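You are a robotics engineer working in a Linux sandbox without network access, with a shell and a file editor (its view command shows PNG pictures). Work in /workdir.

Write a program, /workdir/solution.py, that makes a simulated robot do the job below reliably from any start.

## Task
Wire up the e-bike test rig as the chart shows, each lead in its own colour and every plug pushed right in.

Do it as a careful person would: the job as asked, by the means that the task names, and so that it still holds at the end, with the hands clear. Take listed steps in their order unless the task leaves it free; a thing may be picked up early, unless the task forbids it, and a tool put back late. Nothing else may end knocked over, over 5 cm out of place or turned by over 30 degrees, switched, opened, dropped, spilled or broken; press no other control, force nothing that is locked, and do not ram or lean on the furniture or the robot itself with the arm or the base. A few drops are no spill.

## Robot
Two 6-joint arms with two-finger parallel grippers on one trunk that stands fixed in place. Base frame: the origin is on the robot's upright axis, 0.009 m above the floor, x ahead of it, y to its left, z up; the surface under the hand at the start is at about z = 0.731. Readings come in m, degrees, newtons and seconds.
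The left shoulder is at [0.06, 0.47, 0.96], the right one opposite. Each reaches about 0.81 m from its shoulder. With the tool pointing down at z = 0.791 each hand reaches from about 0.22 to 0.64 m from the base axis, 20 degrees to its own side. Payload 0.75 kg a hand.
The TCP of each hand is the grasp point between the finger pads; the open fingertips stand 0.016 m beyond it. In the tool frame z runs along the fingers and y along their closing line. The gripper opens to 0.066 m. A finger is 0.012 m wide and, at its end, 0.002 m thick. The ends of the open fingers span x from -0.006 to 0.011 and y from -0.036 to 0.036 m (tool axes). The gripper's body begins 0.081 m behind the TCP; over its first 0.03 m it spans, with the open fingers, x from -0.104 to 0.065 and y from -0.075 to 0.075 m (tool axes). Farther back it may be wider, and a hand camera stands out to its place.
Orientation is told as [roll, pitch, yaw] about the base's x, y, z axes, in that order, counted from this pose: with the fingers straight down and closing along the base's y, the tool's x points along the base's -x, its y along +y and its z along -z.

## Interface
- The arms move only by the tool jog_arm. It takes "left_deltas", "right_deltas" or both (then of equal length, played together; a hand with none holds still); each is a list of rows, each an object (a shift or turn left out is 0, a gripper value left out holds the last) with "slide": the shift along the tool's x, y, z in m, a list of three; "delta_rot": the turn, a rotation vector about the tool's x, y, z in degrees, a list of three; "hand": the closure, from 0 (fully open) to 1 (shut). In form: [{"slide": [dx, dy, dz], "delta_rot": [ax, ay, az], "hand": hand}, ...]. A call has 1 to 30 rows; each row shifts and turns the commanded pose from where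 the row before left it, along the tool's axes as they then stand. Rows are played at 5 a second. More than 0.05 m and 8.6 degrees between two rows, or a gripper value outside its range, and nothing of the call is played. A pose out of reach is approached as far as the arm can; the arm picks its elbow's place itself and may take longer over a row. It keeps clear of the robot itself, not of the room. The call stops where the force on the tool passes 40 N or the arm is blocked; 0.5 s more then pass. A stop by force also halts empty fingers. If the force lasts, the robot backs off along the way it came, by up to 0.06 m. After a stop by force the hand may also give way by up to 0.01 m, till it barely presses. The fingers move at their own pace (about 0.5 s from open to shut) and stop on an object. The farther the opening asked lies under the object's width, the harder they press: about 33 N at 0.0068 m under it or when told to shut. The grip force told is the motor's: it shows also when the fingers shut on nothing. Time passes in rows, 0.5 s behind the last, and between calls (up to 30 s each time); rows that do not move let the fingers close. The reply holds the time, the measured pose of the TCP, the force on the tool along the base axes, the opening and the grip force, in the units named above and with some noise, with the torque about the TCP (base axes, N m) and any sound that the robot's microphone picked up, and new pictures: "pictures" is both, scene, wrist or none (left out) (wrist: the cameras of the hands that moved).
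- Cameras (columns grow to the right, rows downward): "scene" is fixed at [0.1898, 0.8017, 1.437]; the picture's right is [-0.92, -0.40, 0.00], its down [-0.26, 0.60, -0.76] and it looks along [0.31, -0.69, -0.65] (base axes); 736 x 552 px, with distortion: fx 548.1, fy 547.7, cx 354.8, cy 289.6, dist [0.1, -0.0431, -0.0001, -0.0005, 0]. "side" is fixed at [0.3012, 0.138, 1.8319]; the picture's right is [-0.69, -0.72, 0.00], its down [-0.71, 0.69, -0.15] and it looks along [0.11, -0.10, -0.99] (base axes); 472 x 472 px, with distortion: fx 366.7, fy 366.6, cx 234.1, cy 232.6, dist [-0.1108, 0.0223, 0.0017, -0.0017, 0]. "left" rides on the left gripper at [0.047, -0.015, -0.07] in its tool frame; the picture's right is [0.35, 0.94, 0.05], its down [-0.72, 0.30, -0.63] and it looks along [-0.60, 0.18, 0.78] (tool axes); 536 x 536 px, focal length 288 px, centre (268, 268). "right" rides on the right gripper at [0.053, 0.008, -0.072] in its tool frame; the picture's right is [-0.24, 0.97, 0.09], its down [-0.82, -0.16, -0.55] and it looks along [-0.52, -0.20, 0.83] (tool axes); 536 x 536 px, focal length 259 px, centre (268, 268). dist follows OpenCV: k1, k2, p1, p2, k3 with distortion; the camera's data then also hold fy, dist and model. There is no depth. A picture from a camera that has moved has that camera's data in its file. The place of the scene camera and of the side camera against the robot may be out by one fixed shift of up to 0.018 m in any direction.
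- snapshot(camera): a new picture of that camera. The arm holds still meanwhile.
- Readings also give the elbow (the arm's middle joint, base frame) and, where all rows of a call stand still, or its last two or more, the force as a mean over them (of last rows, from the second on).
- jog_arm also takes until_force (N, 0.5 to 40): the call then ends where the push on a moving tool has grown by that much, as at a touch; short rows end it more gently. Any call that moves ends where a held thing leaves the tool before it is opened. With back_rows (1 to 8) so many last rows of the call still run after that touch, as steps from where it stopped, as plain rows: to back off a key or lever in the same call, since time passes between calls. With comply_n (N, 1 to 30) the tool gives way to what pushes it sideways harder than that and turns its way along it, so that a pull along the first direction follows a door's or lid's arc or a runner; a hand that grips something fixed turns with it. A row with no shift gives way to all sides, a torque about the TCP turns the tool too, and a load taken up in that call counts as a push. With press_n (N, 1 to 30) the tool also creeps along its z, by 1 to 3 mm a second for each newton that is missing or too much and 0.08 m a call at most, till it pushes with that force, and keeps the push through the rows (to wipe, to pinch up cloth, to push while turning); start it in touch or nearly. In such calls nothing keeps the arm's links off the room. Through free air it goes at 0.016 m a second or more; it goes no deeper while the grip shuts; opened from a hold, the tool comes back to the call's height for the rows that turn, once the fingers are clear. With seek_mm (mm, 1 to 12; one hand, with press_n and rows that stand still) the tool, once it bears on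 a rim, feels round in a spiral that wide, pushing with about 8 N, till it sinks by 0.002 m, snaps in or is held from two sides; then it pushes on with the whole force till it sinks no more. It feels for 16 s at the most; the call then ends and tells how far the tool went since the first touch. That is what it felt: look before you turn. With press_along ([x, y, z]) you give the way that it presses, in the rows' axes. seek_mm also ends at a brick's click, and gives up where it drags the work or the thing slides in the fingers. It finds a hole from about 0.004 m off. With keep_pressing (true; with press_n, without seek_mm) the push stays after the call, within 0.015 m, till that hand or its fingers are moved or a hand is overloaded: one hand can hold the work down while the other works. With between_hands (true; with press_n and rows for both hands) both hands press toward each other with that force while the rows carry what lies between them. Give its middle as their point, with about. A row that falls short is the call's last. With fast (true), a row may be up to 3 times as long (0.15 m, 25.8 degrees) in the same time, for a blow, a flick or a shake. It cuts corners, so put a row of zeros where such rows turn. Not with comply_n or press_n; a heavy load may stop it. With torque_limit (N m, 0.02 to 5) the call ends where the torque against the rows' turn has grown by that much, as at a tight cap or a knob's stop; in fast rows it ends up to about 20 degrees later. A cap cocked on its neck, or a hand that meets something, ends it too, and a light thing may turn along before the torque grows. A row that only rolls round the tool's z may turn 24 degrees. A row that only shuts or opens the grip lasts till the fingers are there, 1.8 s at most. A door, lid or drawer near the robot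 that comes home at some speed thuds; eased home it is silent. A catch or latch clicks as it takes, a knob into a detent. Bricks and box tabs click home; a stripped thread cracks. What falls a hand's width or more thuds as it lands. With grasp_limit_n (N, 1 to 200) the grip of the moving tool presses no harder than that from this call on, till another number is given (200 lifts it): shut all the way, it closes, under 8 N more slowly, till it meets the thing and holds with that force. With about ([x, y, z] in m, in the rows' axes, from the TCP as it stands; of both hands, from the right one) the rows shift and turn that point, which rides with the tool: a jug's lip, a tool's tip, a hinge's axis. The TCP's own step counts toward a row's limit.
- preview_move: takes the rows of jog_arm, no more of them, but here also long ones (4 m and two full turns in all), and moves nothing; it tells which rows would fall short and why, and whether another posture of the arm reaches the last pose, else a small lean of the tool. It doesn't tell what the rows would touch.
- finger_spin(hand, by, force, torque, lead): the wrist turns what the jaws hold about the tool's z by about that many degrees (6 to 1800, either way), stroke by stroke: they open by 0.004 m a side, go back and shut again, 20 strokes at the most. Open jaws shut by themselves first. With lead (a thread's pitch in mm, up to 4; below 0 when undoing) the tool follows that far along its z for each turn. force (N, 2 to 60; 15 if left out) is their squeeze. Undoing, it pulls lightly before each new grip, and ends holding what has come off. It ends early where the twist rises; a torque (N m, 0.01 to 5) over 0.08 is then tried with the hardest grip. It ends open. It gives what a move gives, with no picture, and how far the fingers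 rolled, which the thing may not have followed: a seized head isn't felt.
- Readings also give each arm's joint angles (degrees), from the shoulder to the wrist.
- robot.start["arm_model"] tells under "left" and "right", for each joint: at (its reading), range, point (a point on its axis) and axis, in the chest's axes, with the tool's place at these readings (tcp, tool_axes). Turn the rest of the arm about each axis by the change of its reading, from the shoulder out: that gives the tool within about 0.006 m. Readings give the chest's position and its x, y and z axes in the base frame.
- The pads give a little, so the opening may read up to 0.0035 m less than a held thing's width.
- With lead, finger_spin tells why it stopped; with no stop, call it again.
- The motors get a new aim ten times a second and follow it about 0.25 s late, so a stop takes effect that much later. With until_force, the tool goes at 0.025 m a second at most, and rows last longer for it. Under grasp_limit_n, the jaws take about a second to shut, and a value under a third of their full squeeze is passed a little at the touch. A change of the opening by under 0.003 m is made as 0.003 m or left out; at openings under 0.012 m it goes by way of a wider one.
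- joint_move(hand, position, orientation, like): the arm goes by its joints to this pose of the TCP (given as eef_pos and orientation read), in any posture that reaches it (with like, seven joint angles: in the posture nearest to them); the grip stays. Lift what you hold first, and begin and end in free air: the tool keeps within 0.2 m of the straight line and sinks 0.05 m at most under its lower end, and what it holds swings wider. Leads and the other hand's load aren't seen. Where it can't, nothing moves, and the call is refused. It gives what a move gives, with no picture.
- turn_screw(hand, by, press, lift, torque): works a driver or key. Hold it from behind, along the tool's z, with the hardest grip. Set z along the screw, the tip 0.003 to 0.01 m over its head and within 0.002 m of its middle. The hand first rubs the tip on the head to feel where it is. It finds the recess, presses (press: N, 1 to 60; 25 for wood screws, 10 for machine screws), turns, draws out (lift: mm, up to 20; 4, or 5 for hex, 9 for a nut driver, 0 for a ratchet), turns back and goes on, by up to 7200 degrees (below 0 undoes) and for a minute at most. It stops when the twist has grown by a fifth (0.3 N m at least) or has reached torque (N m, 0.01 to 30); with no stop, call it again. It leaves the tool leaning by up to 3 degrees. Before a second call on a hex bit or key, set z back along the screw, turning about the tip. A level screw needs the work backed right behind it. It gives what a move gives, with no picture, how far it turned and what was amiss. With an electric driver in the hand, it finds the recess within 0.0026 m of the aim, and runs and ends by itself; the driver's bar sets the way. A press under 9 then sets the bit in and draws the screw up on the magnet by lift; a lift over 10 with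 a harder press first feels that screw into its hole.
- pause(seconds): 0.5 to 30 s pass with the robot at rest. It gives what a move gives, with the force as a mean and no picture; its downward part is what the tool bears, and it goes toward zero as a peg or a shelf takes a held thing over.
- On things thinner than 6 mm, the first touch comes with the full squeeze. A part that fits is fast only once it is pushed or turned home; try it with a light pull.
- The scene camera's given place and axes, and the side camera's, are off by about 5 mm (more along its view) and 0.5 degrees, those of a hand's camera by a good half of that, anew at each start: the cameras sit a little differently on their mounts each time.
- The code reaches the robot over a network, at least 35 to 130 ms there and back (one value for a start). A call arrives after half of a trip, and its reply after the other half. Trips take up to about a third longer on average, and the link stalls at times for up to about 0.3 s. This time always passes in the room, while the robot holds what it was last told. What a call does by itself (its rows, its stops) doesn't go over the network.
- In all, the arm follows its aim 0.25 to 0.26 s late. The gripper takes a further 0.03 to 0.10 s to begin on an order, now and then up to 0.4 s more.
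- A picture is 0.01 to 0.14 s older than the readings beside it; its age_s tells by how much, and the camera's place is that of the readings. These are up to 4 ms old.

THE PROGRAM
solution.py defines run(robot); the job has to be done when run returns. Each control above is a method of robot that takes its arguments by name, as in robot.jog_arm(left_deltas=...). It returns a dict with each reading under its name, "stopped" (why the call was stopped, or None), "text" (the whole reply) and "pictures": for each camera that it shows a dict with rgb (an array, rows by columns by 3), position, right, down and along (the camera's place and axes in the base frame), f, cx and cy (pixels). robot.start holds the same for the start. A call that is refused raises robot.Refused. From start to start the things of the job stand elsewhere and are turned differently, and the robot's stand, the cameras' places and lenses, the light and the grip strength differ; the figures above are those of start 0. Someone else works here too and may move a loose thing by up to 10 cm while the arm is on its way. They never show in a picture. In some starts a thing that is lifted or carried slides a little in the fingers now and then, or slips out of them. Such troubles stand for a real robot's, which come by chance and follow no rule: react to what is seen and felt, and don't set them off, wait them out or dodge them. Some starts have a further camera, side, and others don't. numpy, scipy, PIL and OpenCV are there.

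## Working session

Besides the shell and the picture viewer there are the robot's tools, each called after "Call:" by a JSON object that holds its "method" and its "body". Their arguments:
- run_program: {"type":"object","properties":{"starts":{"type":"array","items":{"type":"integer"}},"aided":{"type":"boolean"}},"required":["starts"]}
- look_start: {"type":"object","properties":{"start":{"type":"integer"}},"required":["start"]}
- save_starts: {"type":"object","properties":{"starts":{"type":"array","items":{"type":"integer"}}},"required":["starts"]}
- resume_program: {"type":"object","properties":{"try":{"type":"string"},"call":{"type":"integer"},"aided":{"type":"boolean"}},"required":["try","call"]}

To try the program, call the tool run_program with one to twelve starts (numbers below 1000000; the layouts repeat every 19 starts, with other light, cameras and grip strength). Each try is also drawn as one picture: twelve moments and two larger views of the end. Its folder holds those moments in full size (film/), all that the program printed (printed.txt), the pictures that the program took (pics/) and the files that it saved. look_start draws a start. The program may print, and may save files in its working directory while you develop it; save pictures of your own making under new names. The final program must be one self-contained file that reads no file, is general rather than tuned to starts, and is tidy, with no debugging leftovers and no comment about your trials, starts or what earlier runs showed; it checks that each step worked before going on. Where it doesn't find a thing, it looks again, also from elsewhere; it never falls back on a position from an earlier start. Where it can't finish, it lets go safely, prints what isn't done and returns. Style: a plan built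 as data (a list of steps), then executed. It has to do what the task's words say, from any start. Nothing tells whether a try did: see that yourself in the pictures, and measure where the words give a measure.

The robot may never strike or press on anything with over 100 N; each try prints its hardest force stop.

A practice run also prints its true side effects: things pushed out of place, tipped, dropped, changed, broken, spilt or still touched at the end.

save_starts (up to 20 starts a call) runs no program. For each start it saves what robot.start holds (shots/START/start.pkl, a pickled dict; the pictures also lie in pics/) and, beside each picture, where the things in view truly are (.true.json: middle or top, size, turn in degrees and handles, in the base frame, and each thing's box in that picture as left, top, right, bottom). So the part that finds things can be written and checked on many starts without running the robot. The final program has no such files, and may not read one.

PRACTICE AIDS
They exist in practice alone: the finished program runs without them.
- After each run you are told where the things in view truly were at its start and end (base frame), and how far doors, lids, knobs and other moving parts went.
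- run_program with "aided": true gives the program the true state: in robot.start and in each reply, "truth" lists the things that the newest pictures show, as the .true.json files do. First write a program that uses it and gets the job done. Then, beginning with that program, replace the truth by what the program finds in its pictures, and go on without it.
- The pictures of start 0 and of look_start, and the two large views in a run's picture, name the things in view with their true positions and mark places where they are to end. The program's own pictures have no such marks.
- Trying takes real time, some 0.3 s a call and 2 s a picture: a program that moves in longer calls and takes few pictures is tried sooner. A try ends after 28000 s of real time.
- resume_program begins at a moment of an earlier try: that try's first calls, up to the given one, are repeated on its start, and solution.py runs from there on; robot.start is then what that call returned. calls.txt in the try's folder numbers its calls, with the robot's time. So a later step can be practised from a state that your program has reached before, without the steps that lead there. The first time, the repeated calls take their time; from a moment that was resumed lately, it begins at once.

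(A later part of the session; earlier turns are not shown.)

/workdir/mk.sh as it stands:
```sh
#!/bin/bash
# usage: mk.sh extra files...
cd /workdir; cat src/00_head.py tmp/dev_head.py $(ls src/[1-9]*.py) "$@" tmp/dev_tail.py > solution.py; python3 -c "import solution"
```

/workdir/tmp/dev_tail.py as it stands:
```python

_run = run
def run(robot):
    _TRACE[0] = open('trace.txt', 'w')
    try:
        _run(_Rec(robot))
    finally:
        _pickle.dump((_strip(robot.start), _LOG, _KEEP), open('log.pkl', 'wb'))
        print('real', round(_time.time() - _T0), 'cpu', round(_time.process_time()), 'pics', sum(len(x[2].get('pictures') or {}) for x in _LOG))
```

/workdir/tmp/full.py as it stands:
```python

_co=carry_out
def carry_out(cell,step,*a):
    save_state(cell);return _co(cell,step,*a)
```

View /workdir/tmp/m.jpg

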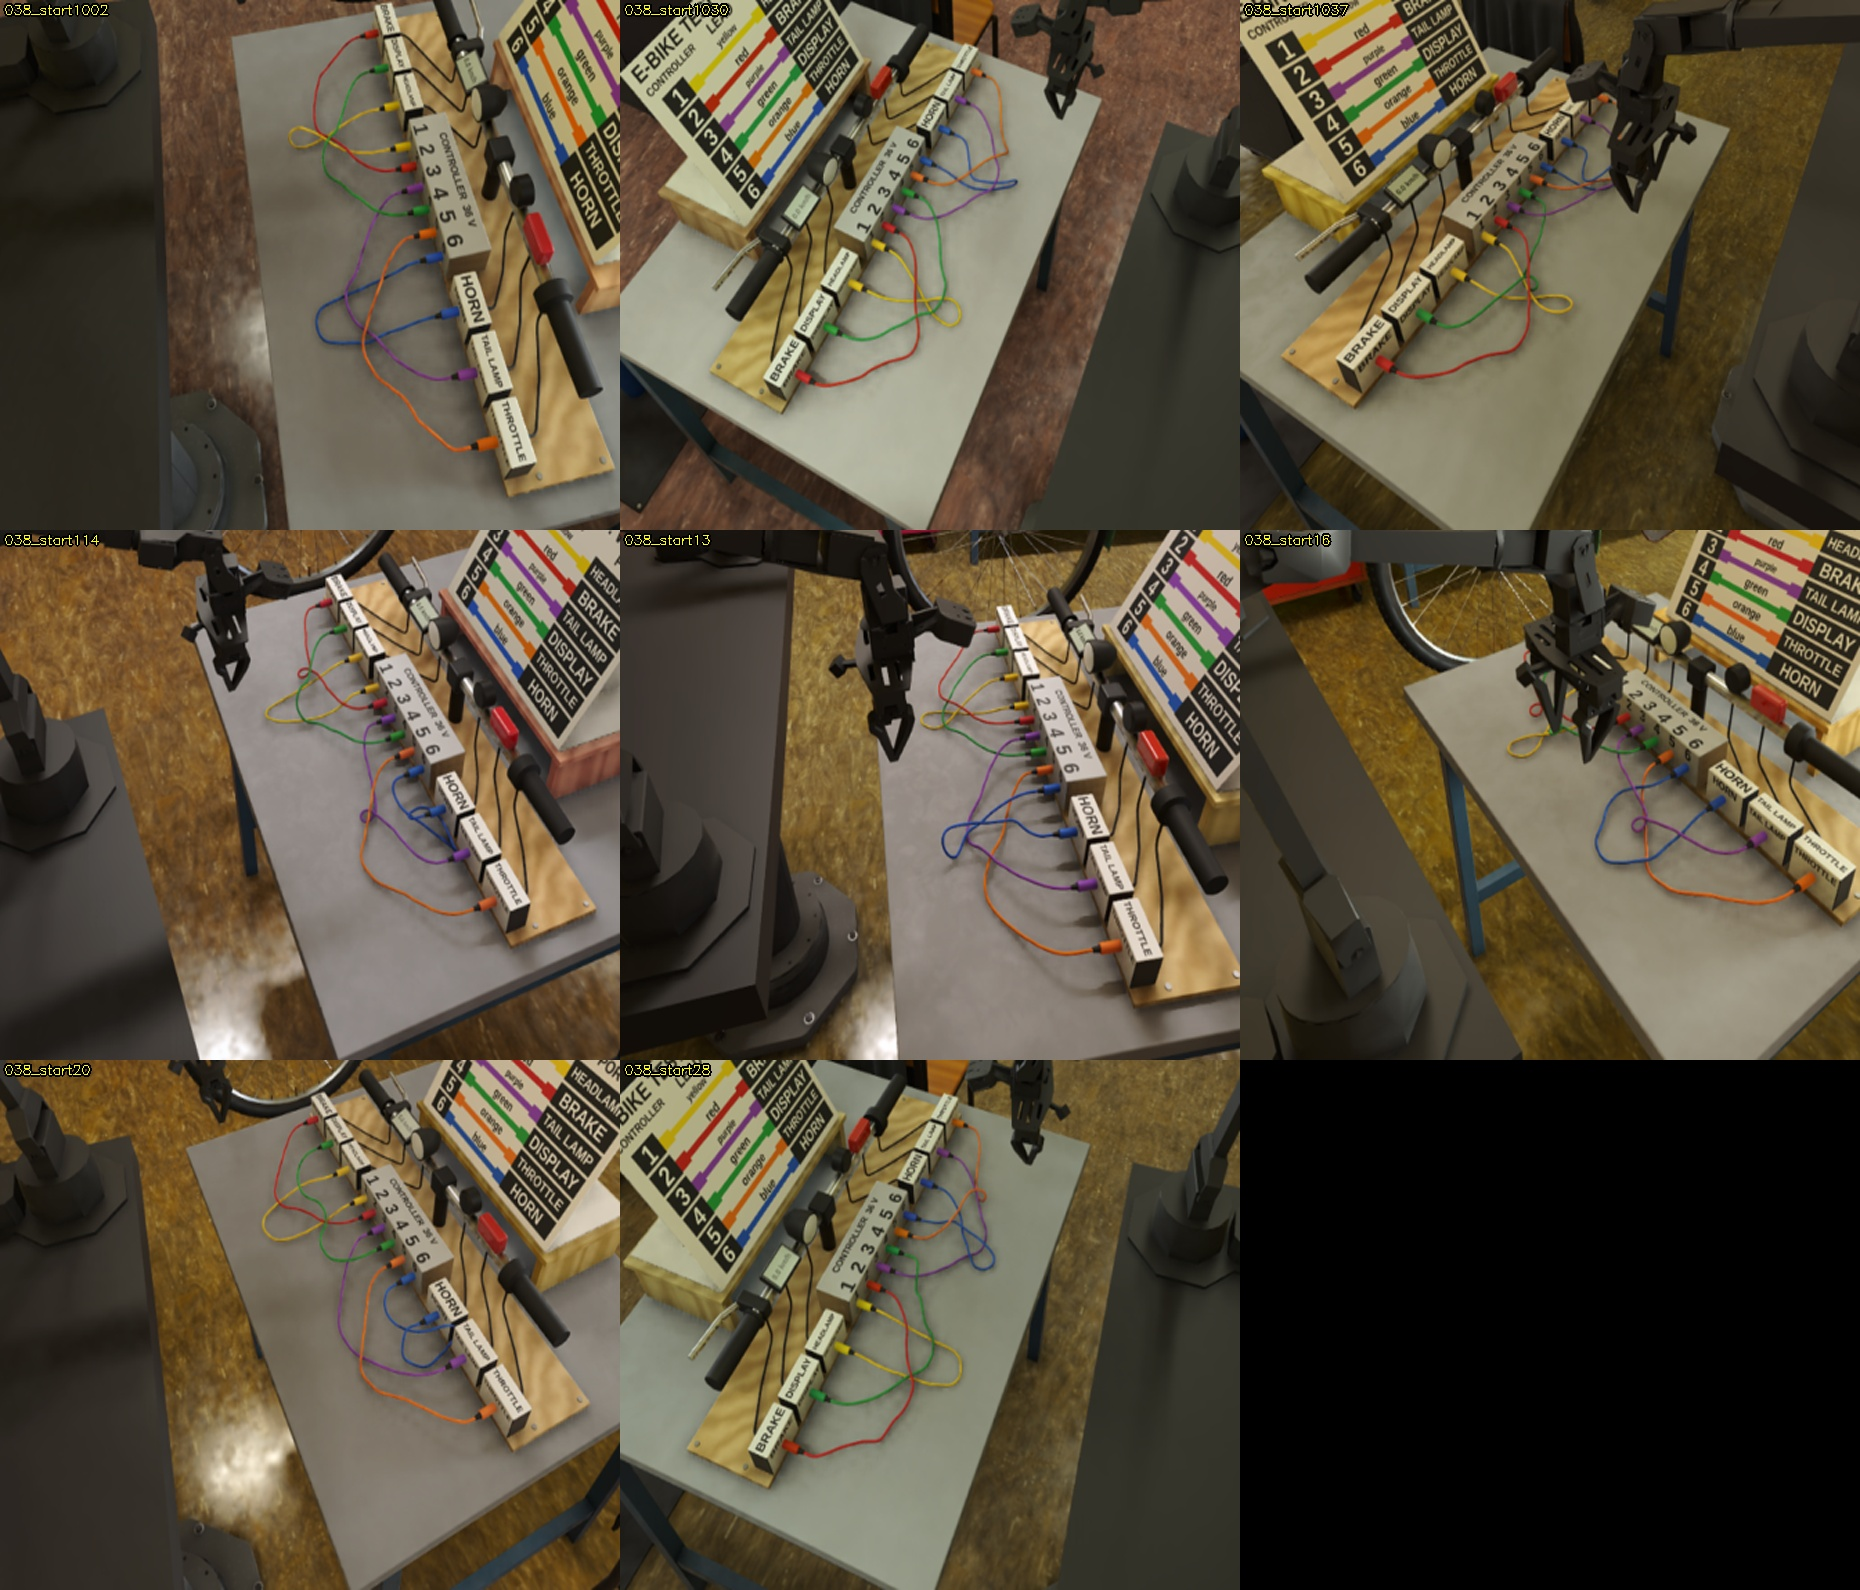

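```bash
cd /workdir && cat src/00_head.py src/10_geom.py src/50_arm.py
```

```text
"""Wire up the e-bike test rig as its chart shows.

The hand cameras find the rig by its lettering and read the chart and the port
labels. From these a plan is built, one step for each plug. A plug is picked up
with its pin towards the hand camera, so that pin and socket are seen together;
it is steered into the socket by eye, pushed home, and checked after letting go.

Rig frame: origin in the middle of the row of sockets, x into them, y to the
left, z up. Lengths are in metres; angles in radians unless they say otherwise.
"""
from collections import namedtuple
from contextlib import suppress
from functools import lru_cache
from itertools import combinations, permutations, product

import cv2
import numpy as np
from scipy.optimize import linear_sum_assignment
from scipy.spatial.transform import Rotation

X, Y, Z = np.eye(3)
DEG = np.pi / 180


# ------------------------------------------------------------------ geometry

def unit(v):
    return v / np.linalg.norm(v, axis=-1, keepdims=True)


def turn(rotvec):
    return cv2.Rodrigues(np.asarray(rotvec, float))[0]


def rotvec(matrix):
    return Rotation.from_matrix(matrix).as_rotvec()


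def skew(v):
    return np.array([[0, -v[2], v[1]], [v[2], 0, -v[0]], [-v[1], v[0], 0]])


def wrap(angle):
    return (angle + np.pi) % (2 * np.pi) - np.pi


class Pose:
    """A rigid transform. Twists are (shift, turn about the pose's own origin)."""

    def __init__(self, p=(0, 0, 0), R=np.eye(3)):
        self.p, self.R = np.array(p, float), np.array(R, float)

    def __matmul__(self, other):
        return Pose(self.p + self.R @ other.p, self.R @ other.R)

    def __call__(self, points):
        return np.asarray(points) @ self.R.T + self.p

    def inv(self):
        return Pose(-self.R.T @ self.p, self.R.T)

    def shifted(self, shift):
        return Pose(self.p + shift, self.R)

    def plus(self, twist):
        return Pose(self.p + twist[:3], turn(twist[3:]) @ self.R)

    def minus(self, other):
        return np.r_[self.p - other.p, rotvec(self.R @ other.R.T)]


def frame(position, axes):
    u, _, vt = np.linalg.svd(np.array(axes, float).T)
    return Pose(position, u @ vt)


def camera_pose(picture):
    return frame(picture["position"], [picture[k] for k in ("right", "down", "along")])


class View:
    """A hand camera's picture, with the poses of the camera and of its hand."""

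    def __init__(self, picture, pose, seat, palette):
        self.pose, self.seat, self.palette, self.f = pose, seat, palette, picture["f"]
        self.rgb = np.asarray(picture["rgb"], np.float32)
        self.grey = cv2.cvtColor(self.rgb, cv2.COLOR_RGB2GRAY)
        self.centre = np.array([picture["cx"], picture["cy"]]) - 0.5
        self.agree = 0  # how many of the rig's marks bear the pose out

    @property
    def tool(self):
        return self.pose @ self.seat.inv()

    def local(self, points):
        return (np.asarray(points) - self.pose.p) @ self.pose.R

    def project(self, points):
        q = self.local(points)
        return self.centre + self.f * q[..., :2] / np.maximum(q[..., 2:], 1e-4)

    def colours(self, points):
        return sample(self.rgb, self.project(points)[None])

    def rays(self, pixels):
        xy = (np.asarray(pixels) - self.centre) / self.f
        return np.concatenate([xy, np.ones_like(xy[..., :1])], -1) @ self.pose.R.T

    def on_level(self, pixels, z):
        rays = self.rays(pixels)
        return self.pose.p + rays * (z - self.pose.p[2]) / np.minimum(rays[..., 2:], -1e-3)

    def inside(self, pixels, margin=2):
        size = np.array(self.grey.shape[::-1])
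        return np.all((pixels >= margin) & (pixels <= size - 1 - margin), axis=-1)


def sample(image, pixels):
    """Interpolate an image at a two-dimensional array of pixel positions."""
    pixels = np.clip(pixels, -10, 5000).astype(np.float32)
    return cv2.remap(image, pixels, None, cv2.INTER_LINEAR, borderMode=cv2.BORDER_REPLICATE)


def vertex(before, peak, after):
    """Where the parabola through three samples has its top, from the middle one."""
    return np.clip(0.5 * (after - before) / np.maximum(2 * peak - before - after, 1e-9), -1, 1)


# ---------------------------------------------------------------------- arms

FINGERS_DOWN = np.diag([-1.0, 1.0, -1.0])
FULL_OPENING = 0.066
FINGERTIP = 0.016
JOINT_STIFFNESS = np.array([70, 285, 280, 70, 140, 15])  # N m per radian
TURRET_LEAD = 6.5 * DEG  # with its command farther ahead than this, the turret stalls
JOINT_LEVERAGE = np.array([1, 2.5, 1, 1, 1, 1])  # a degree to spare is worth most at the shoulder


class Choice(namedtuple("Choice", "cost q what", defaults=(np.inf, None, None))):
    """A way to do something: how bad it is, the joint angles that it begins with, and what it is."""

    def plus(self, cost):
        return self._replace(cost=self.cost + cost)


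def cheapest(choices):
    return min(choices, key=lambda choice: choice.cost, default=Choice())


def about(axis, angle):
    c, s = np.cos(angle), np.sin(angle)
    if axis is Z:
        return np.array([[c, -s, 0], [s, c, 0], [0, 0, 1]])
    if axis is Y:
        return np.array([[c, 0, s], [0, 1, 0], [-s, 0, c]])
    return np.array([[1, 0, 0], [0, c, -s], [0, s, c]])


def attitude(heading, tilt=0.0, roll=0.0):
    """The hand with its camera side towards heading, fingertips tilted that way, then rolled."""
    return about(Z, heading) @ about(X, roll) @ about(Y, -tilt) @ np.diag([1.0, -1.0, -1.0])


def flipped(q):
    """The same pose with the wrist turned over and bent the other way."""
    return wrap(q * (1, 1, 1, 1, -1, 1) + np.pi * np.array([0, 0, 0, 1, 0, 1]))


def winding(q0, q1):
    """About how far the hand turns round the vertical from one posture to another."""
    return (q1 - q0) @ (1, 0, 0, -1, 0, -1)


class Linkage:
    """The arm's ideal geometry in the base frame: a turret, two links and a spherical wrist."""

    def __init__(self, start, side):
        model = start["arm_model"][side]
        chest = frame(start["chest position"], start["chest axes"])
        self.shoulder, elbow, wrist = chest(model["point"])[[1, 3, 5]]
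        self.upper, self.fore, self.hand = np.linalg.norm(
            np.diff([self.shoulder, elbow, wrist, chest(model["tcp"])], axis=0), axis=1)
        self.crank = np.arctan2(0.06, 0.3)
        sense = np.sign(model["axis"][0][2])
        self.sense = np.array([sense, 1, 1, sense, 1, sense])
        self.low, self.high = np.delete(model["range"], 2, axis=0).T * DEG

    def angles(self, reading):
        return np.delete(reading, 2) * self.sense * DEG

    def forward(self, q):
        """The tool's pose and the twist that each joint gives it."""
        turret = about(Z, q[0])
        elbow = self.shoulder + turret @ about(Y, q[1] + self.crank)[:, 2] * self.upper
        forearm = turret @ about(Y, q[1] + q[2]) @ about(Z, q[3])
        wrist = elbow + forearm[:, 2] * self.fore
        R = forearm @ about(Y, q[4]) @ about(Z, q[5])
        tool = Pose(wrist + R[:, 2] * self.hand, R)
        axes = np.array([Z, turret[:, 1], turret[:, 1], forearm[:, 2], forearm[:, 1], R[:, 2]])
        levers = tool.p - np.array([self.shoulder, self.shoulder, elbow, wrist, wrist, wrist])
        return tool, np.vstack([np.cross(axes, levers).T, axes.T])

    def inverse(self, pose, near=None):
        """Joint angles for the pose, continuing from near, or else with the wrist bent down."""
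        x, y, z = pose.p - pose.R[:, 2] * self.hand - self.shoulder
        cosine = (x * x + y * y + z * z - self.upper ** 2 - self.fore ** 2) / (2 * self.upper * self.fore)
        bend = np.arccos(np.clip(cosine, -1, 1))
        lean = np.arctan2(np.hypot(x, y), z) - np.arctan2(self.fore * np.sin(bend),
                                                          self.upper + self.fore * np.cos(bend))
        heading = np.arctan2(y, x)
        M = (about(Z, heading) @ about(Y, lean + bend)).T @ pose.R
        q = np.array([heading, lean - self.crank, bend + self.crank, np.arctan2(M[1, 2], M[0, 2]),
                      np.arccos(np.clip(M[2, 2], -1, 1)), np.arctan2(M[2, 1], -M[2, 0])])
        if near is None:
            return q
        return near + min(wrap(q - near), wrap(flipped(q) - near), key=np.linalg.norm)

    def loads(self, q):
        """The torque of the arm's weight about each joint, roughly, less its usual value."""
        tool, J = self.forward(q)
        hand = J[2] - np.cross(J[3:].T, tool.R[:, 2])[:, 2] * (self.hand - 0.09)
        upper, fore = np.sin(q[1] + self.crank), np.sin(q[1] + q[2])
        return np.array([0, 3.8 * upper + 1.3 * fore - 7, 1.3 * fore - 3.5, 0, 0, 0]) - 7.5 * hand

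    def room(self, q):
        """How far the joints are from their limits, and the elbow from being nearly straight."""
        spare = np.minimum(q - self.low, self.high - q) * JOINT_LEVERAGE
        return min(spare.min(), q[2] - self.crank - 14 * DEG)

    def strain(self, q):
        """How awkward the posture is; infinite if it is out of reach."""
        room = self.room(q)
        if room < 5 * DEG:
            return np.inf
        return (max(0.35 - room, 0) / 0.12) ** 2 + (max(0.35 - abs(q[4]), 0) / 0.08) ** 2

    def reach(self, q, point, rounds=4):
        """A posture with the wrist as in q and the TCP at the point, or as near to it as the arm gets."""
        q = q.copy()
        for _ in range(rounds):
            tool, J = self.forward(q)
            J = J[:3, :3] * (1, 1, q[2] > self.crank + 16 * DEG or (point - tool.p) @ (tool.p - self.shoulder) < 0)
            change = np.linalg.solve(J.T @ J + 1e-4 * np.eye(3), J.T @ (point - tool.p))
            q[:3] += change / max(np.abs(change).max() / 0.3, 1)
            q[2] = max(q[2], self.crank + 16 * DEG)
        return q

    def route(self, q0, q1, arch=0.0):
        """Postures that take the TCP straight or in an arch to the second, the wrist turning evenly.

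        Where the wrist goes from one bend to the other, it does not turn while it is nearly straight.
        """
        first, last = self.forward(q0)[0].p, self.forward(q1)[0].p
        span = max(np.linalg.norm(last - first) / 0.02, np.abs(q1 - q0).max() / 0.07)
        parts = np.linspace(0, 1, 2 + int(span * (2 if arch else 1) + arch / 0.02))
        rises = arch * np.sin(np.pi * parts)
        if arch:
            parts = np.sin(np.pi / 2 * np.sin(np.pi / 2 * parts) ** 2) ** 2
        knots, wrists = (0, 1), np.array([q0, q1])[:, 3:]
        if q0[4] * q1[4] < 0:
            middle, bend = wrists.mean(axis=0) * (1, 0, 1), np.sign(q0[4]) * 14 * DEG * Y
            knots, wrists = (0, 0.46, 0.54, 1), np.array([q0[3:], middle + bend, middle - bend, q1[3:]])
        path = [q0]
        for t, rise in zip(parts[1:-1], rises[1:]):
            q = np.r_[path[-1][:3], [np.interp(t, knots, angles) for angles in wrists.T]]
            path.append(self.reach(q, first + t * (last - first) + rise * Z))
        return np.array(path + [q1])


class Slack:
    """Learns how far each joint's command must lead it, by its load and direction of travel."""

    def __init__(self):
        self.state = np.zeros((6, 6))
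        self.state[:, 2] = np.array([0.17, 0.75, 0.45, 0.1, 0.22, 0.05]) * DEG
        self.size = np.array([0.15, 0.5, 0.4, 0.5, 0.25, 0.2]) * DEG
        self.spread = np.array([np.diag((np.array([1, 1, 0.7, 0.3, 0.2, 0.2]) * size) ** 2)
                                for size in self.size])

    @staticmethod
    def features(loads, way):
        return np.stack([np.ones(6), loads, way, way * loads, way > 0, way < 0], axis=1)

    def lead(self, loads, way):
        return (self.features(loads, way) * self.state).sum(1)

    def learn(self, loads, way, lead, noise, distance):
        for j, feature in enumerate(self.features(loads, way)):
            drift = (self.size[j] * (0.05 + min(distance, 0.25))) ** 2
            self.spread[j] += np.diag([0, 0, 0, 0, drift, drift])
            surprise = lead[j] - feature @ self.state[j]
            gain = self.spread[j] @ feature
            gain /= max(feature @ gain + noise[j] ** 2, (surprise / 2.5) ** 2)
            self.state[j] += gain * surprise
            self.spread[j] -= np.outer(gain, feature @ self.spread[j])


class Arm:
    """One arm: its readings, its command, and where its hand truly is in the rig frame.

    The truth differs from the readings by errors that are estimated from pictures of the rig:
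    the base's place (4), the joints' zeros (6), their sag (6) and the camera's seat (6).
    """

    def __init__(self, start, side):
        self.side, self.sign = side, 1 if side == "left" else -1
        self.linkage, self.slack, self.palette = Linkage(start, side), Slack(), Palette()
        self.read(start)
        self.command, self.way = self.reading, np.zeros(6)
        self.astray = True  # the command is not known exactly
        self.held = self.taken = None  # the plug in the fingers: in the tool frame, and as it lay
        self.seat = self.reading.inv() @ camera_pose(start["pictures"][side])
        self.rig = Pose()
        self.zeros, self.sag = np.zeros(6), np.zeros(6)
        self.spread = np.diag(np.r_[0.03, 0.03, 0.025, 0.12, 1e-4, 0.015, 0.02, [0.04] * 3,
                                    1e-4, 0.001, 0.002, 0.01, 0.01, 1e-4, [0.004] * 3, [0.006] * 3] ** 2)

    def read(self, reply):
        angles = reply[self.side + "_orientation"]
        self.reading = Pose(reply[self.side + "_eef_pos"],
                            Rotation.from_euler("xyz", angles, degrees=True).as_matrix() @ FINGERS_DOWN)
        self.q = self.linkage.inverse(self.reading, self.linkage.angles(reply[self.side + "_joint angles"]))
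        self.width = reply[self.side + "_width"]
        self.force = np.array(reply[self.side + "_contact_force"])

    def error(self, q):
        return self.zeros + self.sag * self.linkage.loads(q)

    def tool_at(self, q):
        return self.rig.inv() @ self.linkage.forward(q + self.error(q))[0]

    @property
    def tool(self):
        return self.tool_at(self.q)

    def joints_for(self, tool, near=None):
        q = self.linkage.inverse(self.rig @ tool, near)
        return q - self.error(q)

    def postures(self, *tools):
        """For either wrist posture that reaches all these nearby poses: its strain and last joint angles."""
        usual = self.linkage.inverse(self.rig @ tools[0])
        for near in (usual, flipped(usual)):
            if self.linkage.room(near) > 0:
                joints = [self.joints_for(tool, near) for tool in tools]
                strain = max(map(self.linkage.strain, joints)) + 0.7 * (near is not usual)
                if strain < np.inf:
                    yield Choice(strain, joints[-1])

    def give(self, point, force, lift=0.0):
        """How far the joints' commands must lead for this point of the tool to press at the rig's face, and upward.

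        What the weak turret lacks, the other joints make up by pressing aslant.
        """
        tool, J = self.linkage.forward(self.q)
        ahead, aside, up = np.c_[self.rig.R.T, np.cross(tool.R @ point, self.rig.R.T)] @ J / JOINT_STIFFNESS
        lead = force * ahead + lift * up
        return lead + aside * (np.clip(lead[0], -TURRET_LEAD, TURRET_LEAD) - lead[0]) / aside[0]

    def lead(self):
        """How far each joint's command is ahead of it."""
        return self.linkage.inverse(self.command, self.q) - self.q

    def calibrate(self, view, marks, guess=None, learn=True):
        """Place the view by the rig's marks and learn from it. Returns how many marks agree."""
        tool, J = self.linkage.forward(self.q + self.error(self.q))
        camera = tool @ self.seat
        J[:3] -= skew(camera.p - tool.p) @ J[3:]
        by_rig = -np.c_[np.eye(6, 3), np.r_[np.cross(Z, camera.p - self.rig.p), Z]]
        H = np.kron(np.eye(2), self.rig.R.T) @ np.c_[by_rig, J, J * self.linkage.loads(self.q),
                                                     np.kron(np.eye(2), tool.R)]
        prior = self.rig.inv() @ camera
        spread = H @ self.spread @ H.T + np.diag([0.001] * 3 + [0.005] * 3) ** 2 * (1 if learn else 16)
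        nearest = min(np.linalg.norm(mark.middle - prior.p) for mark in marks)
        doubt = np.sqrt(np.diag(spread)[:3].max() + np.diag(spread)[3:].max() * nearest ** 2)
        reach = max(min(4 * doubt, 0.036) * view.f / nearest, 10)
        view.pose = guess or prior
        agree, information = register(view, marks, prior, spread, (reach, 6, 2))
        surprise = view.pose.minus(prior)
        trace("cal", self.side, agree, surprise * MMDEG, float(surprise @ np.linalg.solve(spread, surprise)))
        if agree < 3 or surprise @ np.linalg.solve(spread, surprise) > 8 * agree:
            view.pose = prior
            return 0
        if learn and agree >= 5:
            gain = self.spread @ H.T @ np.linalg.inv(spread)
            change = gain @ surprise
            self.spread -= gain @ (spread - np.linalg.inv(information + np.linalg.inv(spread))) @ gain.T
            self.rig = self.rig.plus(np.r_[change[:3], 0, 0, change[3]])
            self.zeros += change[4:10]
            self.sag += change[10:16]
            self.seat = self.seat.plus(change[16:])
        return agree

    def at_ease(self):
        """The command under which the arm stays where it is and presses on nothing."""
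        return self.linkage.forward(self.q + self.slack.lead(self.linkage.loads(self.q), np.zeros(6)))[0]

    def commands(self, path):
        """Commanded poses that take the joints along the path in spite of their friction."""
        poses = []
        for before, q in zip(path, path[1:]):
            self.way = np.where(np.abs(q - before) > 0.02 * DEG, np.sign(q - before), self.way)
            poses.append(self.linkage.forward(q + self.slack.lead(self.linkage.loads(q), self.way))[0])
        return poses

    def rows(self, poses, pace, least=1e-9):
        """Rows through the commanded poses, each at most pace times as long as an ordinary one.

        The way to each pose counts as at least so many ordinary rows.
        """
        poses = [self.command] + poses
        twists = np.array([b.minus(a) for a, b in zip(poses, poses[1:])])
        lengths = np.maximum(np.linalg.norm(twists[:, :3], axis=1) / 0.049,
                             np.linalg.norm(twists[:, 3:], axis=1) / (8.4 * DEG)).clip(least)
        along = np.r_[0, np.cumsum(lengths)]
        rows = []
        for s in np.linspace(0, along[-1], int(np.ceil(along[-1] / pace)) + 1)[1:]:
            i = min(np.searchsorted(along, s), len(twists)) - 1
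            pose = poses[i].plus(twists[i] * (s - along[i]) / lengths[i])
            step = self.command.inv() @ pose
            rows.append({"slide": step.p.tolist(), "delta_rot": (rotvec(step.R) / DEG).tolist()})
            self.command = pose
        return rows

    def learn_slack(self, path):
        """Compare readings and command after a free move, for the joints that ran steadily to its end."""
        lead = self.lead()
        turned = np.cumsum(np.diff(path, axis=0)[::-1] * self.way < 0, axis=0) > 0
        run = np.abs(np.diff(path, axis=0)[::-1] * ~turned).sum(axis=0)
        steady = run > np.where(turned[-1], 3 * DEG, 0.15 * DEG)
        noise = 0.1 * self.slack.size + 0.05 * DEG * np.array([0, 0, 0, 1, 0, 1]) / max(np.sin(self.q[4]), 0.05)
        self.slack.learn(self.linkage.loads(self.q), self.way, lead, np.where(steady, noise, np.inf),
                         np.abs(path[-1] - path[0])[:3].max())
        keep("slack" + self.side, (self.q.copy(), lead, self.way * steady))
        trace("slack", self.side, "lead", lead / DEG, "way", "".join("-0+"[int(w) + 1] for w in self.way * steady), "miss", self.linkage.forward(self.q)[0].minus(self.linkage.forward(path[-1])[0]) * MMDEG)
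```

```bash
cd /workdir && ls tmp/src_038 | head -20 && ./mk.sh tmp/full.py
```

```text
00_head.py
10_geom.py
20_print.py
30_rig.py
35_chart.py
40_plugs.py
50_arm.py
60_cell.py
70_pick.py
80_insert.py
85_park.py
90_plan.py
```

Call:
{"method": "run_program", "body": {"starts": [1009,1012,1013,1019,1021,1010,1014,1022]}}

```text
start 1009: the program ran to its end; ended at 1148 s after 798 calls; force stops 0; side effects: none; picture: runs/039_start1009/film.png
truly, at the start (base frame, m): yellow lead middle [0.388, 0.015, 0.735]; yellow plug middle [0.459, 0.119, 0.738], turned -55.0 degrees; yellow plug middle [0.492, 0.084, 0.737], turned -47.0 degrees; red lead middle [0.375, -0.072, 0.734]; red plug middle [0.286, -0.157, 0.737], turned -37.0 degrees; red plug middle [0.321, -0.187, 0.737], turned -35.0 degrees; purple lead middle [0.437, -0.167, 0.734]; purple plug middle [0.373, -0.274, 0.737], turned -19.0 degrees; purple plug middle [0.418, -0.29, 0.737], turned 160.0 degrees; green lead middle [0.373, 0.372, 0.734]; green plug middle [0.345, 0.494, 0.737], turned 4.0 degrees; green plug middle [0.393, 0.495, 0.737], turned 2.0 degrees; orange lead middle [0.454, 0.156, 0.734]; orange plug middle [0.446, 0.281, 0.737], turned -21.0 degrees; orange plug middle [0.494, 0.275, 0.737], turned 173.0 degrees; blue lead middle [0.437, 0.289, 0.74]
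truly, at the end (base frame, m): yellow lead middle [0.422, 0.223, 0.748]; yellow plug middle [0.547, 0.255, 0.765], turned -91.0 degrees; yellow plug middle [0.537, 0.171, 0.765], turned -94.0 degrees; red lead middle [0.488, 0.292, 0.753]; red plug middle [0.532, 0.131, 0.765], turned 82.0 degrees; red plug middle [0.566, 0.424, 0.765], turned 84.0 degrees; purple lead middle [0.417, -0.04, 0.747]; purple plug middle [0.494, -0.197, 0.765], turned 2.0 degrees; purple plug middle [0.528, 0.091, 0.765], turned -72.0 degrees; green lead middle [0.448, 0.204, 0.754]; green plug middle [0.523, 0.052, 0.764], turned -99.0 degrees; green plug middle [0.556, 0.339, 0.765], turned 85.0 degrees; orange lead middle [0.433, -0.127, 0.749]; orange plug middle [0.485, -0.281, 0.765], turned -92.0 degrees; orange plug middle [0.519, 0.011, 0.765], turned -39.0 degrees; blue lead middle [0.459, -0.098, 0.769]
12 of 12 plugs are right in.
real 1889 cpu 69 pics 141

start 1012: the program ran to its end; ended at 862 s after 580 calls; force stops 0; side effects: none; picture: runs/039_start1012/film.png
truly, at the start (base frame, m): yellow lead middle [0.514, 0.109, 0.736]; yellow plug middle [0.488, 0.231, 0.739], turned 2.0 degrees; yellow plug middle [0.536, 0.232, 0.739], turned -179.0 degrees; red lead middle [0.312, -0.127, 0.736]; red plug middle [0.317, -0.252, 0.739], turned 14.0 degrees; red plug middle [0.364, -0.24, 0.739], turned -168.0 degrees; purple lead middle [0.503, -0.083, 0.736]; purple plug middle [0.451, -0.197, 0.739], turned -13.0 degrees; purple plug middle [0.498, -0.208, 0.739], turned 167.0 degrees; green lead middle [0.378, 0.298, 0.736]; green plug middle [0.344, 0.419, 0.739], turned 7.0 degrees; green plug middle [0.392, 0.423, 0.739], turned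 5.0 degrees; orange lead middle [0.361, 0.08, 0.736]; orange plug middle [0.303, 0.191, 0.739], turned 17.0 degrees; orange plug middle [0.35, 0.204, 0.739], turned -165.0 degrees; blue lead middle [0.406, 0.406, 0.736]
truly, at the end (base frame, m): yellow lead middle [0.446, 0.289, 0.747]; yellow plug middle [0.553, 0.238, 0.767], turned 83.0 degrees; yellow plug middle [0.554, 0.323, 0.767], turned -123.0 degrees; red lead middle [0.473, 0.351, 0.757]; red plug middle [0.556, 0.493, 0.768], turned -93.0 degrees; red plug middle [0.553, 0.198, 0.767], turned 89.0 degrees; purple lead middle [0.455, 0.014, 0.748]; purple plug middle [0.549, -0.131, 0.767], turned -100.0 degrees; purple plug middle [0.552, 0.157, 0.767], turned 91.0 degrees; green lead middle [0.464, 0.261, 0.754]; green plug middle [0.552, 0.118, 0.767], turned -91.0 degrees; green plug middle [0.555, 0.408, 0.767], turned 94.0 degrees; orange lead middle [0.457, -0.068, 0.749]; orange plug middle [0.551, 0.078, 0.767], turned 81.0 degrees; orange plug middle [0.548, -0.217, 0.767], turned 50.0 degrees; blue lead middle [0.437, 0.004, 0.749]
12 of 12 plugs are right in.
real 1134 cpu 47 pics 110

start 1013: the program ran to its end; ended at 1741 s after 1051 calls; force stops 0; side effects: none; picture: runs/039_start1013/film.png
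truly, at the start (base frame, m): yellow lead middle [0.449, -0.006, 0.735]; yellow plug middle [0.467, 0.115, 0.737], turned 160.0 degrees; yellow plug middle [0.511, 0.104, 0.737], turned -18.0 degrees; red lead middle [0.314, -0.175, 0.733]; red plug middle [0.315, -0.3, 0.737], turned 12.0 degrees; red plug middle [0.362, -0.291, 0.737], turned -170.0 degrees; purple lead middle [0.479, -0.055, 0.733]; purple plug middle [0.495, -0.18, 0.737], turned 20.0 degrees; purple plug middle [0.541, -0.162, 0.737], turned -166.0 degrees; green lead middle [0.361, 0.275, 0.733]; green plug middle [0.307, 0.382, 0.737], turned -156.0 degrees; green plug middle [0.35, 0.402, 0.737], turned 26.0 degrees; orange lead middle [0.428, 0.173, 0.734]; orange plug middle [0.398, 0.295, 0.737], turned 3.0 degrees; orange plug middle [0.446, 0.295, 0.737], turned -124.0 degrees; blue lead middle [0.445, 0.303, 0.733]
truly, at the end (base frame, m): yellow lead middle [0.517, 0.284, 0.762]; yellow plug middle [0.558, 0.195, 0.764], turned 38.0 degrees; yellow plug middle [0.556, 0.278, 0.763], turned -19.0 degrees; red lead middle [0.462, 0.289, 0.75]; red plug middle [0.559, 0.154, 0.764], turned 91.0 degrees; red plug middle [0.552, 0.448, 0.764], turned -95.0 degrees; purple lead middle [0.47, -0.03, 0.744]; purple plug middle [0.566, -0.176, 0.764], turned 94.0 degrees; purple plug middle [0.56, 0.114, 0.763], turned -107.0 degrees; green lead middle [0.467, 0.221, 0.753]; green plug middle [0.555, 0.364, 0.764], turned -88.0 degrees; green plug middle [0.561, 0.074, 0.765], turned -164.0 degrees; orange lead middle [0.475, -0.121, 0.746]; orange plug middle [0.568, -0.261, 0.764], turned -90.0 degrees; orange plug middle [0.562, 0.033, 0.764], turned -88.0 degrees; blue lead middle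 [0.443, -0.054, 0.747]
12 of 12 plugs are right in.
real 2304 cpu 142 pics 262

start 1019: the program ran to its end; ended at 897 s after 603 calls; force stops 0; side effects: none; picture: runs/039_start1019/film.png
truly, at the start (base frame, m): yellow lead middle [0.378, -0.12, 0.736]; yellow plug middle [0.393, 0.005, 0.737], turned 168.0 degrees; yellow plug middle [0.435, -0.012, 0.737], turned 165.0 degrees; red lead middle [0.267, -0.242, 0.736]; red plug middle [0.238, -0.367, 0.737], turned -3.0 degrees; red plug middle [0.284, -0.36, 0.738], turned -12.0 degrees; purple lead middle [0.301, -0.165, 0.736]; purple plug middle [0.348, -0.285, 0.738], turned 24.0 degrees; purple plug middle [0.386, -0.252, 0.738], turned -13.0 degrees; green lead middle [0.283, 0.255, 0.734]; green plug middle [0.267, 0.379, 0.738], turned -2.0 degrees; green plug middle [0.315, 0.376, 0.738], turned -3.0 degrees; orange lead middle [0.304, -0.198, 0.735]; orange plug middle [0.288, -0.067, 0.738], turned -141.0 degrees; orange plug middle [0.355, -0.088, 0.738], turned -8.0 degrees; blue lead middle [0.366, 0.231, 0.734]
truly, at the end (base frame, m): yellow lead middle [0.395, 0.104, 0.753]; yellow plug middle [0.506, 0.06, 0.765], turned 85.0 degrees; yellow plug middle [0.511, 0.145, 0.765], turned 86.0 degrees; red lead middle [0.443, 0.172, 0.753]; red plug middle [0.521, 0.314, 0.765], turned -96.0 degrees; red plug middle [0.504, 0.02, 0.765], turned -93.0 degrees; purple lead middle [0.397, -0.159, 0.748]; purple plug middle [0.484, -0.309, 0.765], turned 55.0 degrees; purple plug middle [0.501, -0.02, 0.765], turned 89.0 degrees; green lead middle [0.414, 0.09, 0.752]; green plug middle [0.516, 0.229, 0.765], turned 86.0 degrees; green plug middle [0.499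, -0.06, 0.765], turned 86.0 degrees; orange lead middle [0.394, -0.242, 0.748]; orange plug middle [0.496, -0.1, 0.765], turned -86.0 degrees; orange plug middle [0.478, -0.394, 0.765], turned 85.0 degrees; blue lead middle [0.38, -0.165, 0.745]
12 of 12 plugs are right in.
real 1340 cpu 49 pics 103

start 1021: the program ran to its end; ended at 942 s after 633 calls; force stops 0; side effects: none; picture: runs/039_start1021/film.png
truly, at the start (base frame, m): yellow lead middle [0.363, -0.177, 0.739]; yellow plug middle [0.381, -0.054, 0.739], turned -179.0 degrees; yellow plug middle [0.436, -0.073, 0.738], turned 159.0 degrees; red lead middle [0.347, -0.191, 0.738]; red plug middle [0.282, -0.298, 0.738], turned 163.0 degrees; red plug middle [0.337, -0.317, 0.738], turned 168.0 degrees; purple lead middle [0.373, -0.247, 0.736]; purple plug middle [0.4, -0.373, 0.738], turned -157.0 degrees; purple plug middle [0.461, -0.337, 0.738], turned -149.0 degrees; green lead middle [0.289, 0.236, 0.734]; green plug middle [0.262, 0.358, 0.738], turned 3.0 degrees; green plug middle [0.31, 0.359, 0.738], turned 2.0 degrees; orange lead middle [0.345, -0.064, 0.735]; orange plug middle [0.345, 0.061, 0.738], turned 169.0 degrees; orange plug middle [0.392, 0.051, 0.738], turned 169.0 degrees; blue lead middle [0.467, 0.224, 0.734]
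truly, at the end (base frame, m): yellow lead middle [0.393, 0.091, 0.748]; yellow plug middle [0.508, 0.16, 0.766], turned -91.0 degrees; yellow plug middle [0.508, 0.076, 0.766], turned 92.0 degrees; red lead middle [0.415, 0.185, 0.753]; red plug middle [0.508, 0.33, 0.766], turned 98.0 degrees; red plug middle [0.509, 0.036, 0.766], turned 92.0 degrees; purple lead middle [0.413, -0.15, 0.751]; purple plug middle [0.509, -0.005, 0.765], turned -87.0 degrees; purple plug middle [0.509, -0.294, 0.765], turned -49.0 degrees; green lead middle [0.412, 0.1, 0.755]; green plug middle [0.509, 0.246, 0.766], turned 79.0 degrees; green plug middle [0.509, -0.044, 0.766], turned -150.0 degrees; orange lead middle [0.431, -0.241, 0.768]; orange plug middle [0.509, -0.084, 0.766], turned 90.0 degrees; orange plug middle [0.509, -0.379, 0.767], turned 88.0 degrees; blue lead middle [0.391, -0.173, 0.744]
12 of 12 plugs are right in.
real 1473 cpu 56 pics 115

start 1010: the program ran to its end; ended at 901 s after 601 calls; force stops 0; side effects: none; picture: runs/039_start1010/film.png
truly, at the start (base frame, m): yellow lead middle [0.509, -0.092, 0.736]; yellow plug middle [0.446, 0.017, 0.74], turned 24.0 degrees; yellow plug middle [0.492, 0.03, 0.74], turned -161.0 degrees; red lead middle [0.376, -0.261, 0.737]; red plug middle [0.374, -0.387, 0.74], turned 13.0 degrees; red plug middle [0.418, -0.377, 0.74], turned -99.0 degrees; purple lead middle [0.524, -0.224, 0.737]; purple plug middle [0.519, -0.36, 0.74], turned -178.0 degrees; purple plug middle [0.577, -0.327, 0.74], turned -172.0 degrees; green lead middle [0.375, 0.045, 0.736]; green plug middle [0.362, 0.17, 0.74], turned -2.0 degrees; green plug middle [0.409, 0.166, 0.74], turned -4.0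 degrees; orange lead middle [0.4, -0.206, 0.737]; orange plug middle [0.347, -0.093, 0.74], turned -91.0 degrees; orange plug middle [0.393, -0.081, 0.74], turned -166.0 degrees; blue lead middle [0.493, 0.153, 0.736]
truly, at the end (base frame, m): yellow lead middle [0.427, 0.043, 0.758]; yellow plug middle [0.547, 0.004, 0.767], turned 93.0 degrees; yellow plug middle [0.54, 0.088, 0.767], turned 96.0 degrees; red lead middle [0.448, 0.105, 0.756]; red plug middle [0.525, 0.257, 0.767], turned -84.0 degrees; red plug middle [0.551, -0.036, 0.767], turned -84.0 degrees; purple lead middle [0.472, -0.231, 0.752]; purple plug middle [0.58, -0.364, 0.767], turned 93.0 degrees; purple plug middle [0.554, -0.077, 0.768], turned 81.0 degrees; green lead middle [0.449, 0.02, 0.766]; green plug middle [0.532, 0.173, 0.767], turned -75.0 degrees; green plug middle [0.558, -0.116, 0.767], turned -9.0 degrees; orange lead middle [0.504, -0.309, 0.761]; orange plug middle [0.588, -0.449, 0.768], turned -104.0 degrees; orange plug middle [0.562, -0.156, 0.768], turned -170.0 degrees; blue lead middle [0.453, -0.255, 0.749]
12 of 12 plugs are right in.
real 1231 cpu 57 pics 109

start 1014: the program ran to its end; ended at 847 s after 585 calls; force stops 0; side effects: none; picture: runs/039_start1014/film.png
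truly, at the start (base frame, m): yellow lead middle [0.48, -0.067, 0.736]; yellow plug middle [0.46, 0.056, 0.739], turned -7.0 degrees; yellow plug middle [0.493, 0.054, 0.738], turned 1.0 degrees; red lead middle [0.296, -0.1, 0.735]; red plug middle [0.305, -0.224, 0.738], turned 15.0 degrees; red plug middle [0.351, -0.212, 0.738], turned -166.0 degrees; purple lead middle [0.464, -0.153, 0.736]; purple plug middle [0.437, -0.27, 0.738], turned 3.0 degrees; purple plug middle [0.486, -0.28, 0.738], turned 0.0 degrees; green lead middle [0.288, 0.306, 0.735]; green plug middle [0.278, 0.431, 0.738], turned -5.0 degrees; green plug middle [0.326, 0.425, 0.738], turned -6.0 degrees; orange lead middle [0.446, 0.05, 0.735]; orange plug middle [0.388, 0.157, 0.738], turned 14.0 degrees; orange plug middle [0.432, 0.177, 0.738], turned -162.0 degrees; blue lead middle [0.38, 0.304, 0.735]
truly, at the end (base frame, m): yellow lead middle [0.402, 0.185, 0.747]; yellow plug middle [0.515, 0.152, 0.766], turned -82.0 degrees; yellow plug middle [0.513, 0.237, 0.766], turned -107.0 degrees; red lead middle [0.419, 0.257, 0.762]; red plug middle [0.509, 0.407, 0.767], turned 101.0 degrees; red plug middle [0.516, 0.112, 0.766], turned -89.0 degrees; purple lead middle [0.425, -0.075, 0.75]; purple plug middle [0.517, 0.072, 0.766], turned 93.0 degrees; purple plug middle [0.524, -0.217, 0.766], turned -121.0 degrees; green lead middle [0.422, 0.172, 0.749]; green plug middle [0.518, 0.033, 0.766], turned -90.0 degrees; green plug middle [0.511, 0.322, 0.766], turned -58.0 degrees; orange lead middle [0.429, -0.158, 0.748]; orange plug middle [0.519, -0.008, 0.766], turned -85.0 degrees; orange plug middle [0.526, -0.302, 0.766], turned 113.0 degrees; blue lead middle [0.484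, -0.113, 0.746]
12 of 12 plugs are right in.
real 1135 cpu 48 pics 105

start 1022: the program ran to its end; ended at 1009 s after 658 calls; force stops 0; side effects: none; picture: runs/039_start1022/film.png
truly, at the start (base frame, m): yellow lead middle [0.485, -0.037, 0.739]; yellow plug middle [0.453, 0.084, 0.743], turned -177.0 degrees; yellow plug middle [0.501, 0.087, 0.743], turned -177.0 degrees; red lead middle [0.291, -0.238, 0.734]; red plug middle [0.346, -0.351, 0.742], turned -145.0 degrees; red plug middle [0.383, -0.32, 0.742], turned -140.0 degrees; purple lead middle [0.434, -0.23, 0.739]; purple plug middle [0.485, -0.345, 0.743], turned 36.0 degrees; purple plug middle [0.524, -0.317, 0.743], turned -145.0 degrees; green lead middle [0.287, 0.231, 0.739]; green plug middle [0.246, 0.349, 0.743], turned 10.0 degrees; green plug middle [0.293, 0.356, 0.743], turned 8.0 degrees; orange lead middle [0.308, -0.09, 0.739]; orange plug middle [0.304, 0.034, 0.743], turned 176.0 degrees; orange plug middle [0.343, 0.028, 0.743], turned 164.0 degrees; blue lead middle [0.439, 0.176, 0.739]
truly, at the end (base frame, m): yellow lead middle [0.411, 0.149, 0.76]; yellow plug middle [0.534, 0.13, 0.77], turned 97.0 degrees; yellow plug middle [0.524, 0.214, 0.77], turned 98.0 degrees; red lead middle [0.429, 0.224, 0.76]; red plug middle [0.503, 0.383, 0.77], turned -82.0 degrees; red plug middle [0.539, 0.09, 0.77], turned -83.0 degrees; purple lead middle [0.486, -0.102, 0.759]; purple plug middle [0.544, 0.05, 0.77], turned -82.0 degrees; purple plug middle [0.579, -0.237, 0.77], turned 84.0 degrees; green lead middle [0.446, 0.149, 0.759]; green plug middle [0.513, 0.298, 0.77], turned -82.0 degrees; green plug middle [0.549, 0.01, 0.771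], turned 98.0 degrees; orange lead middle [0.478, -0.186, 0.759]; orange plug middle [0.553, -0.029, 0.77], turned 114.0 degrees; orange plug middle [0.589, -0.322, 0.771], turned -101.0 degrees; blue lead middle [0.45, -0.087, 0.75]
12 of 12 plugs are right in.
real 1423 cpu 67 pics 122
```

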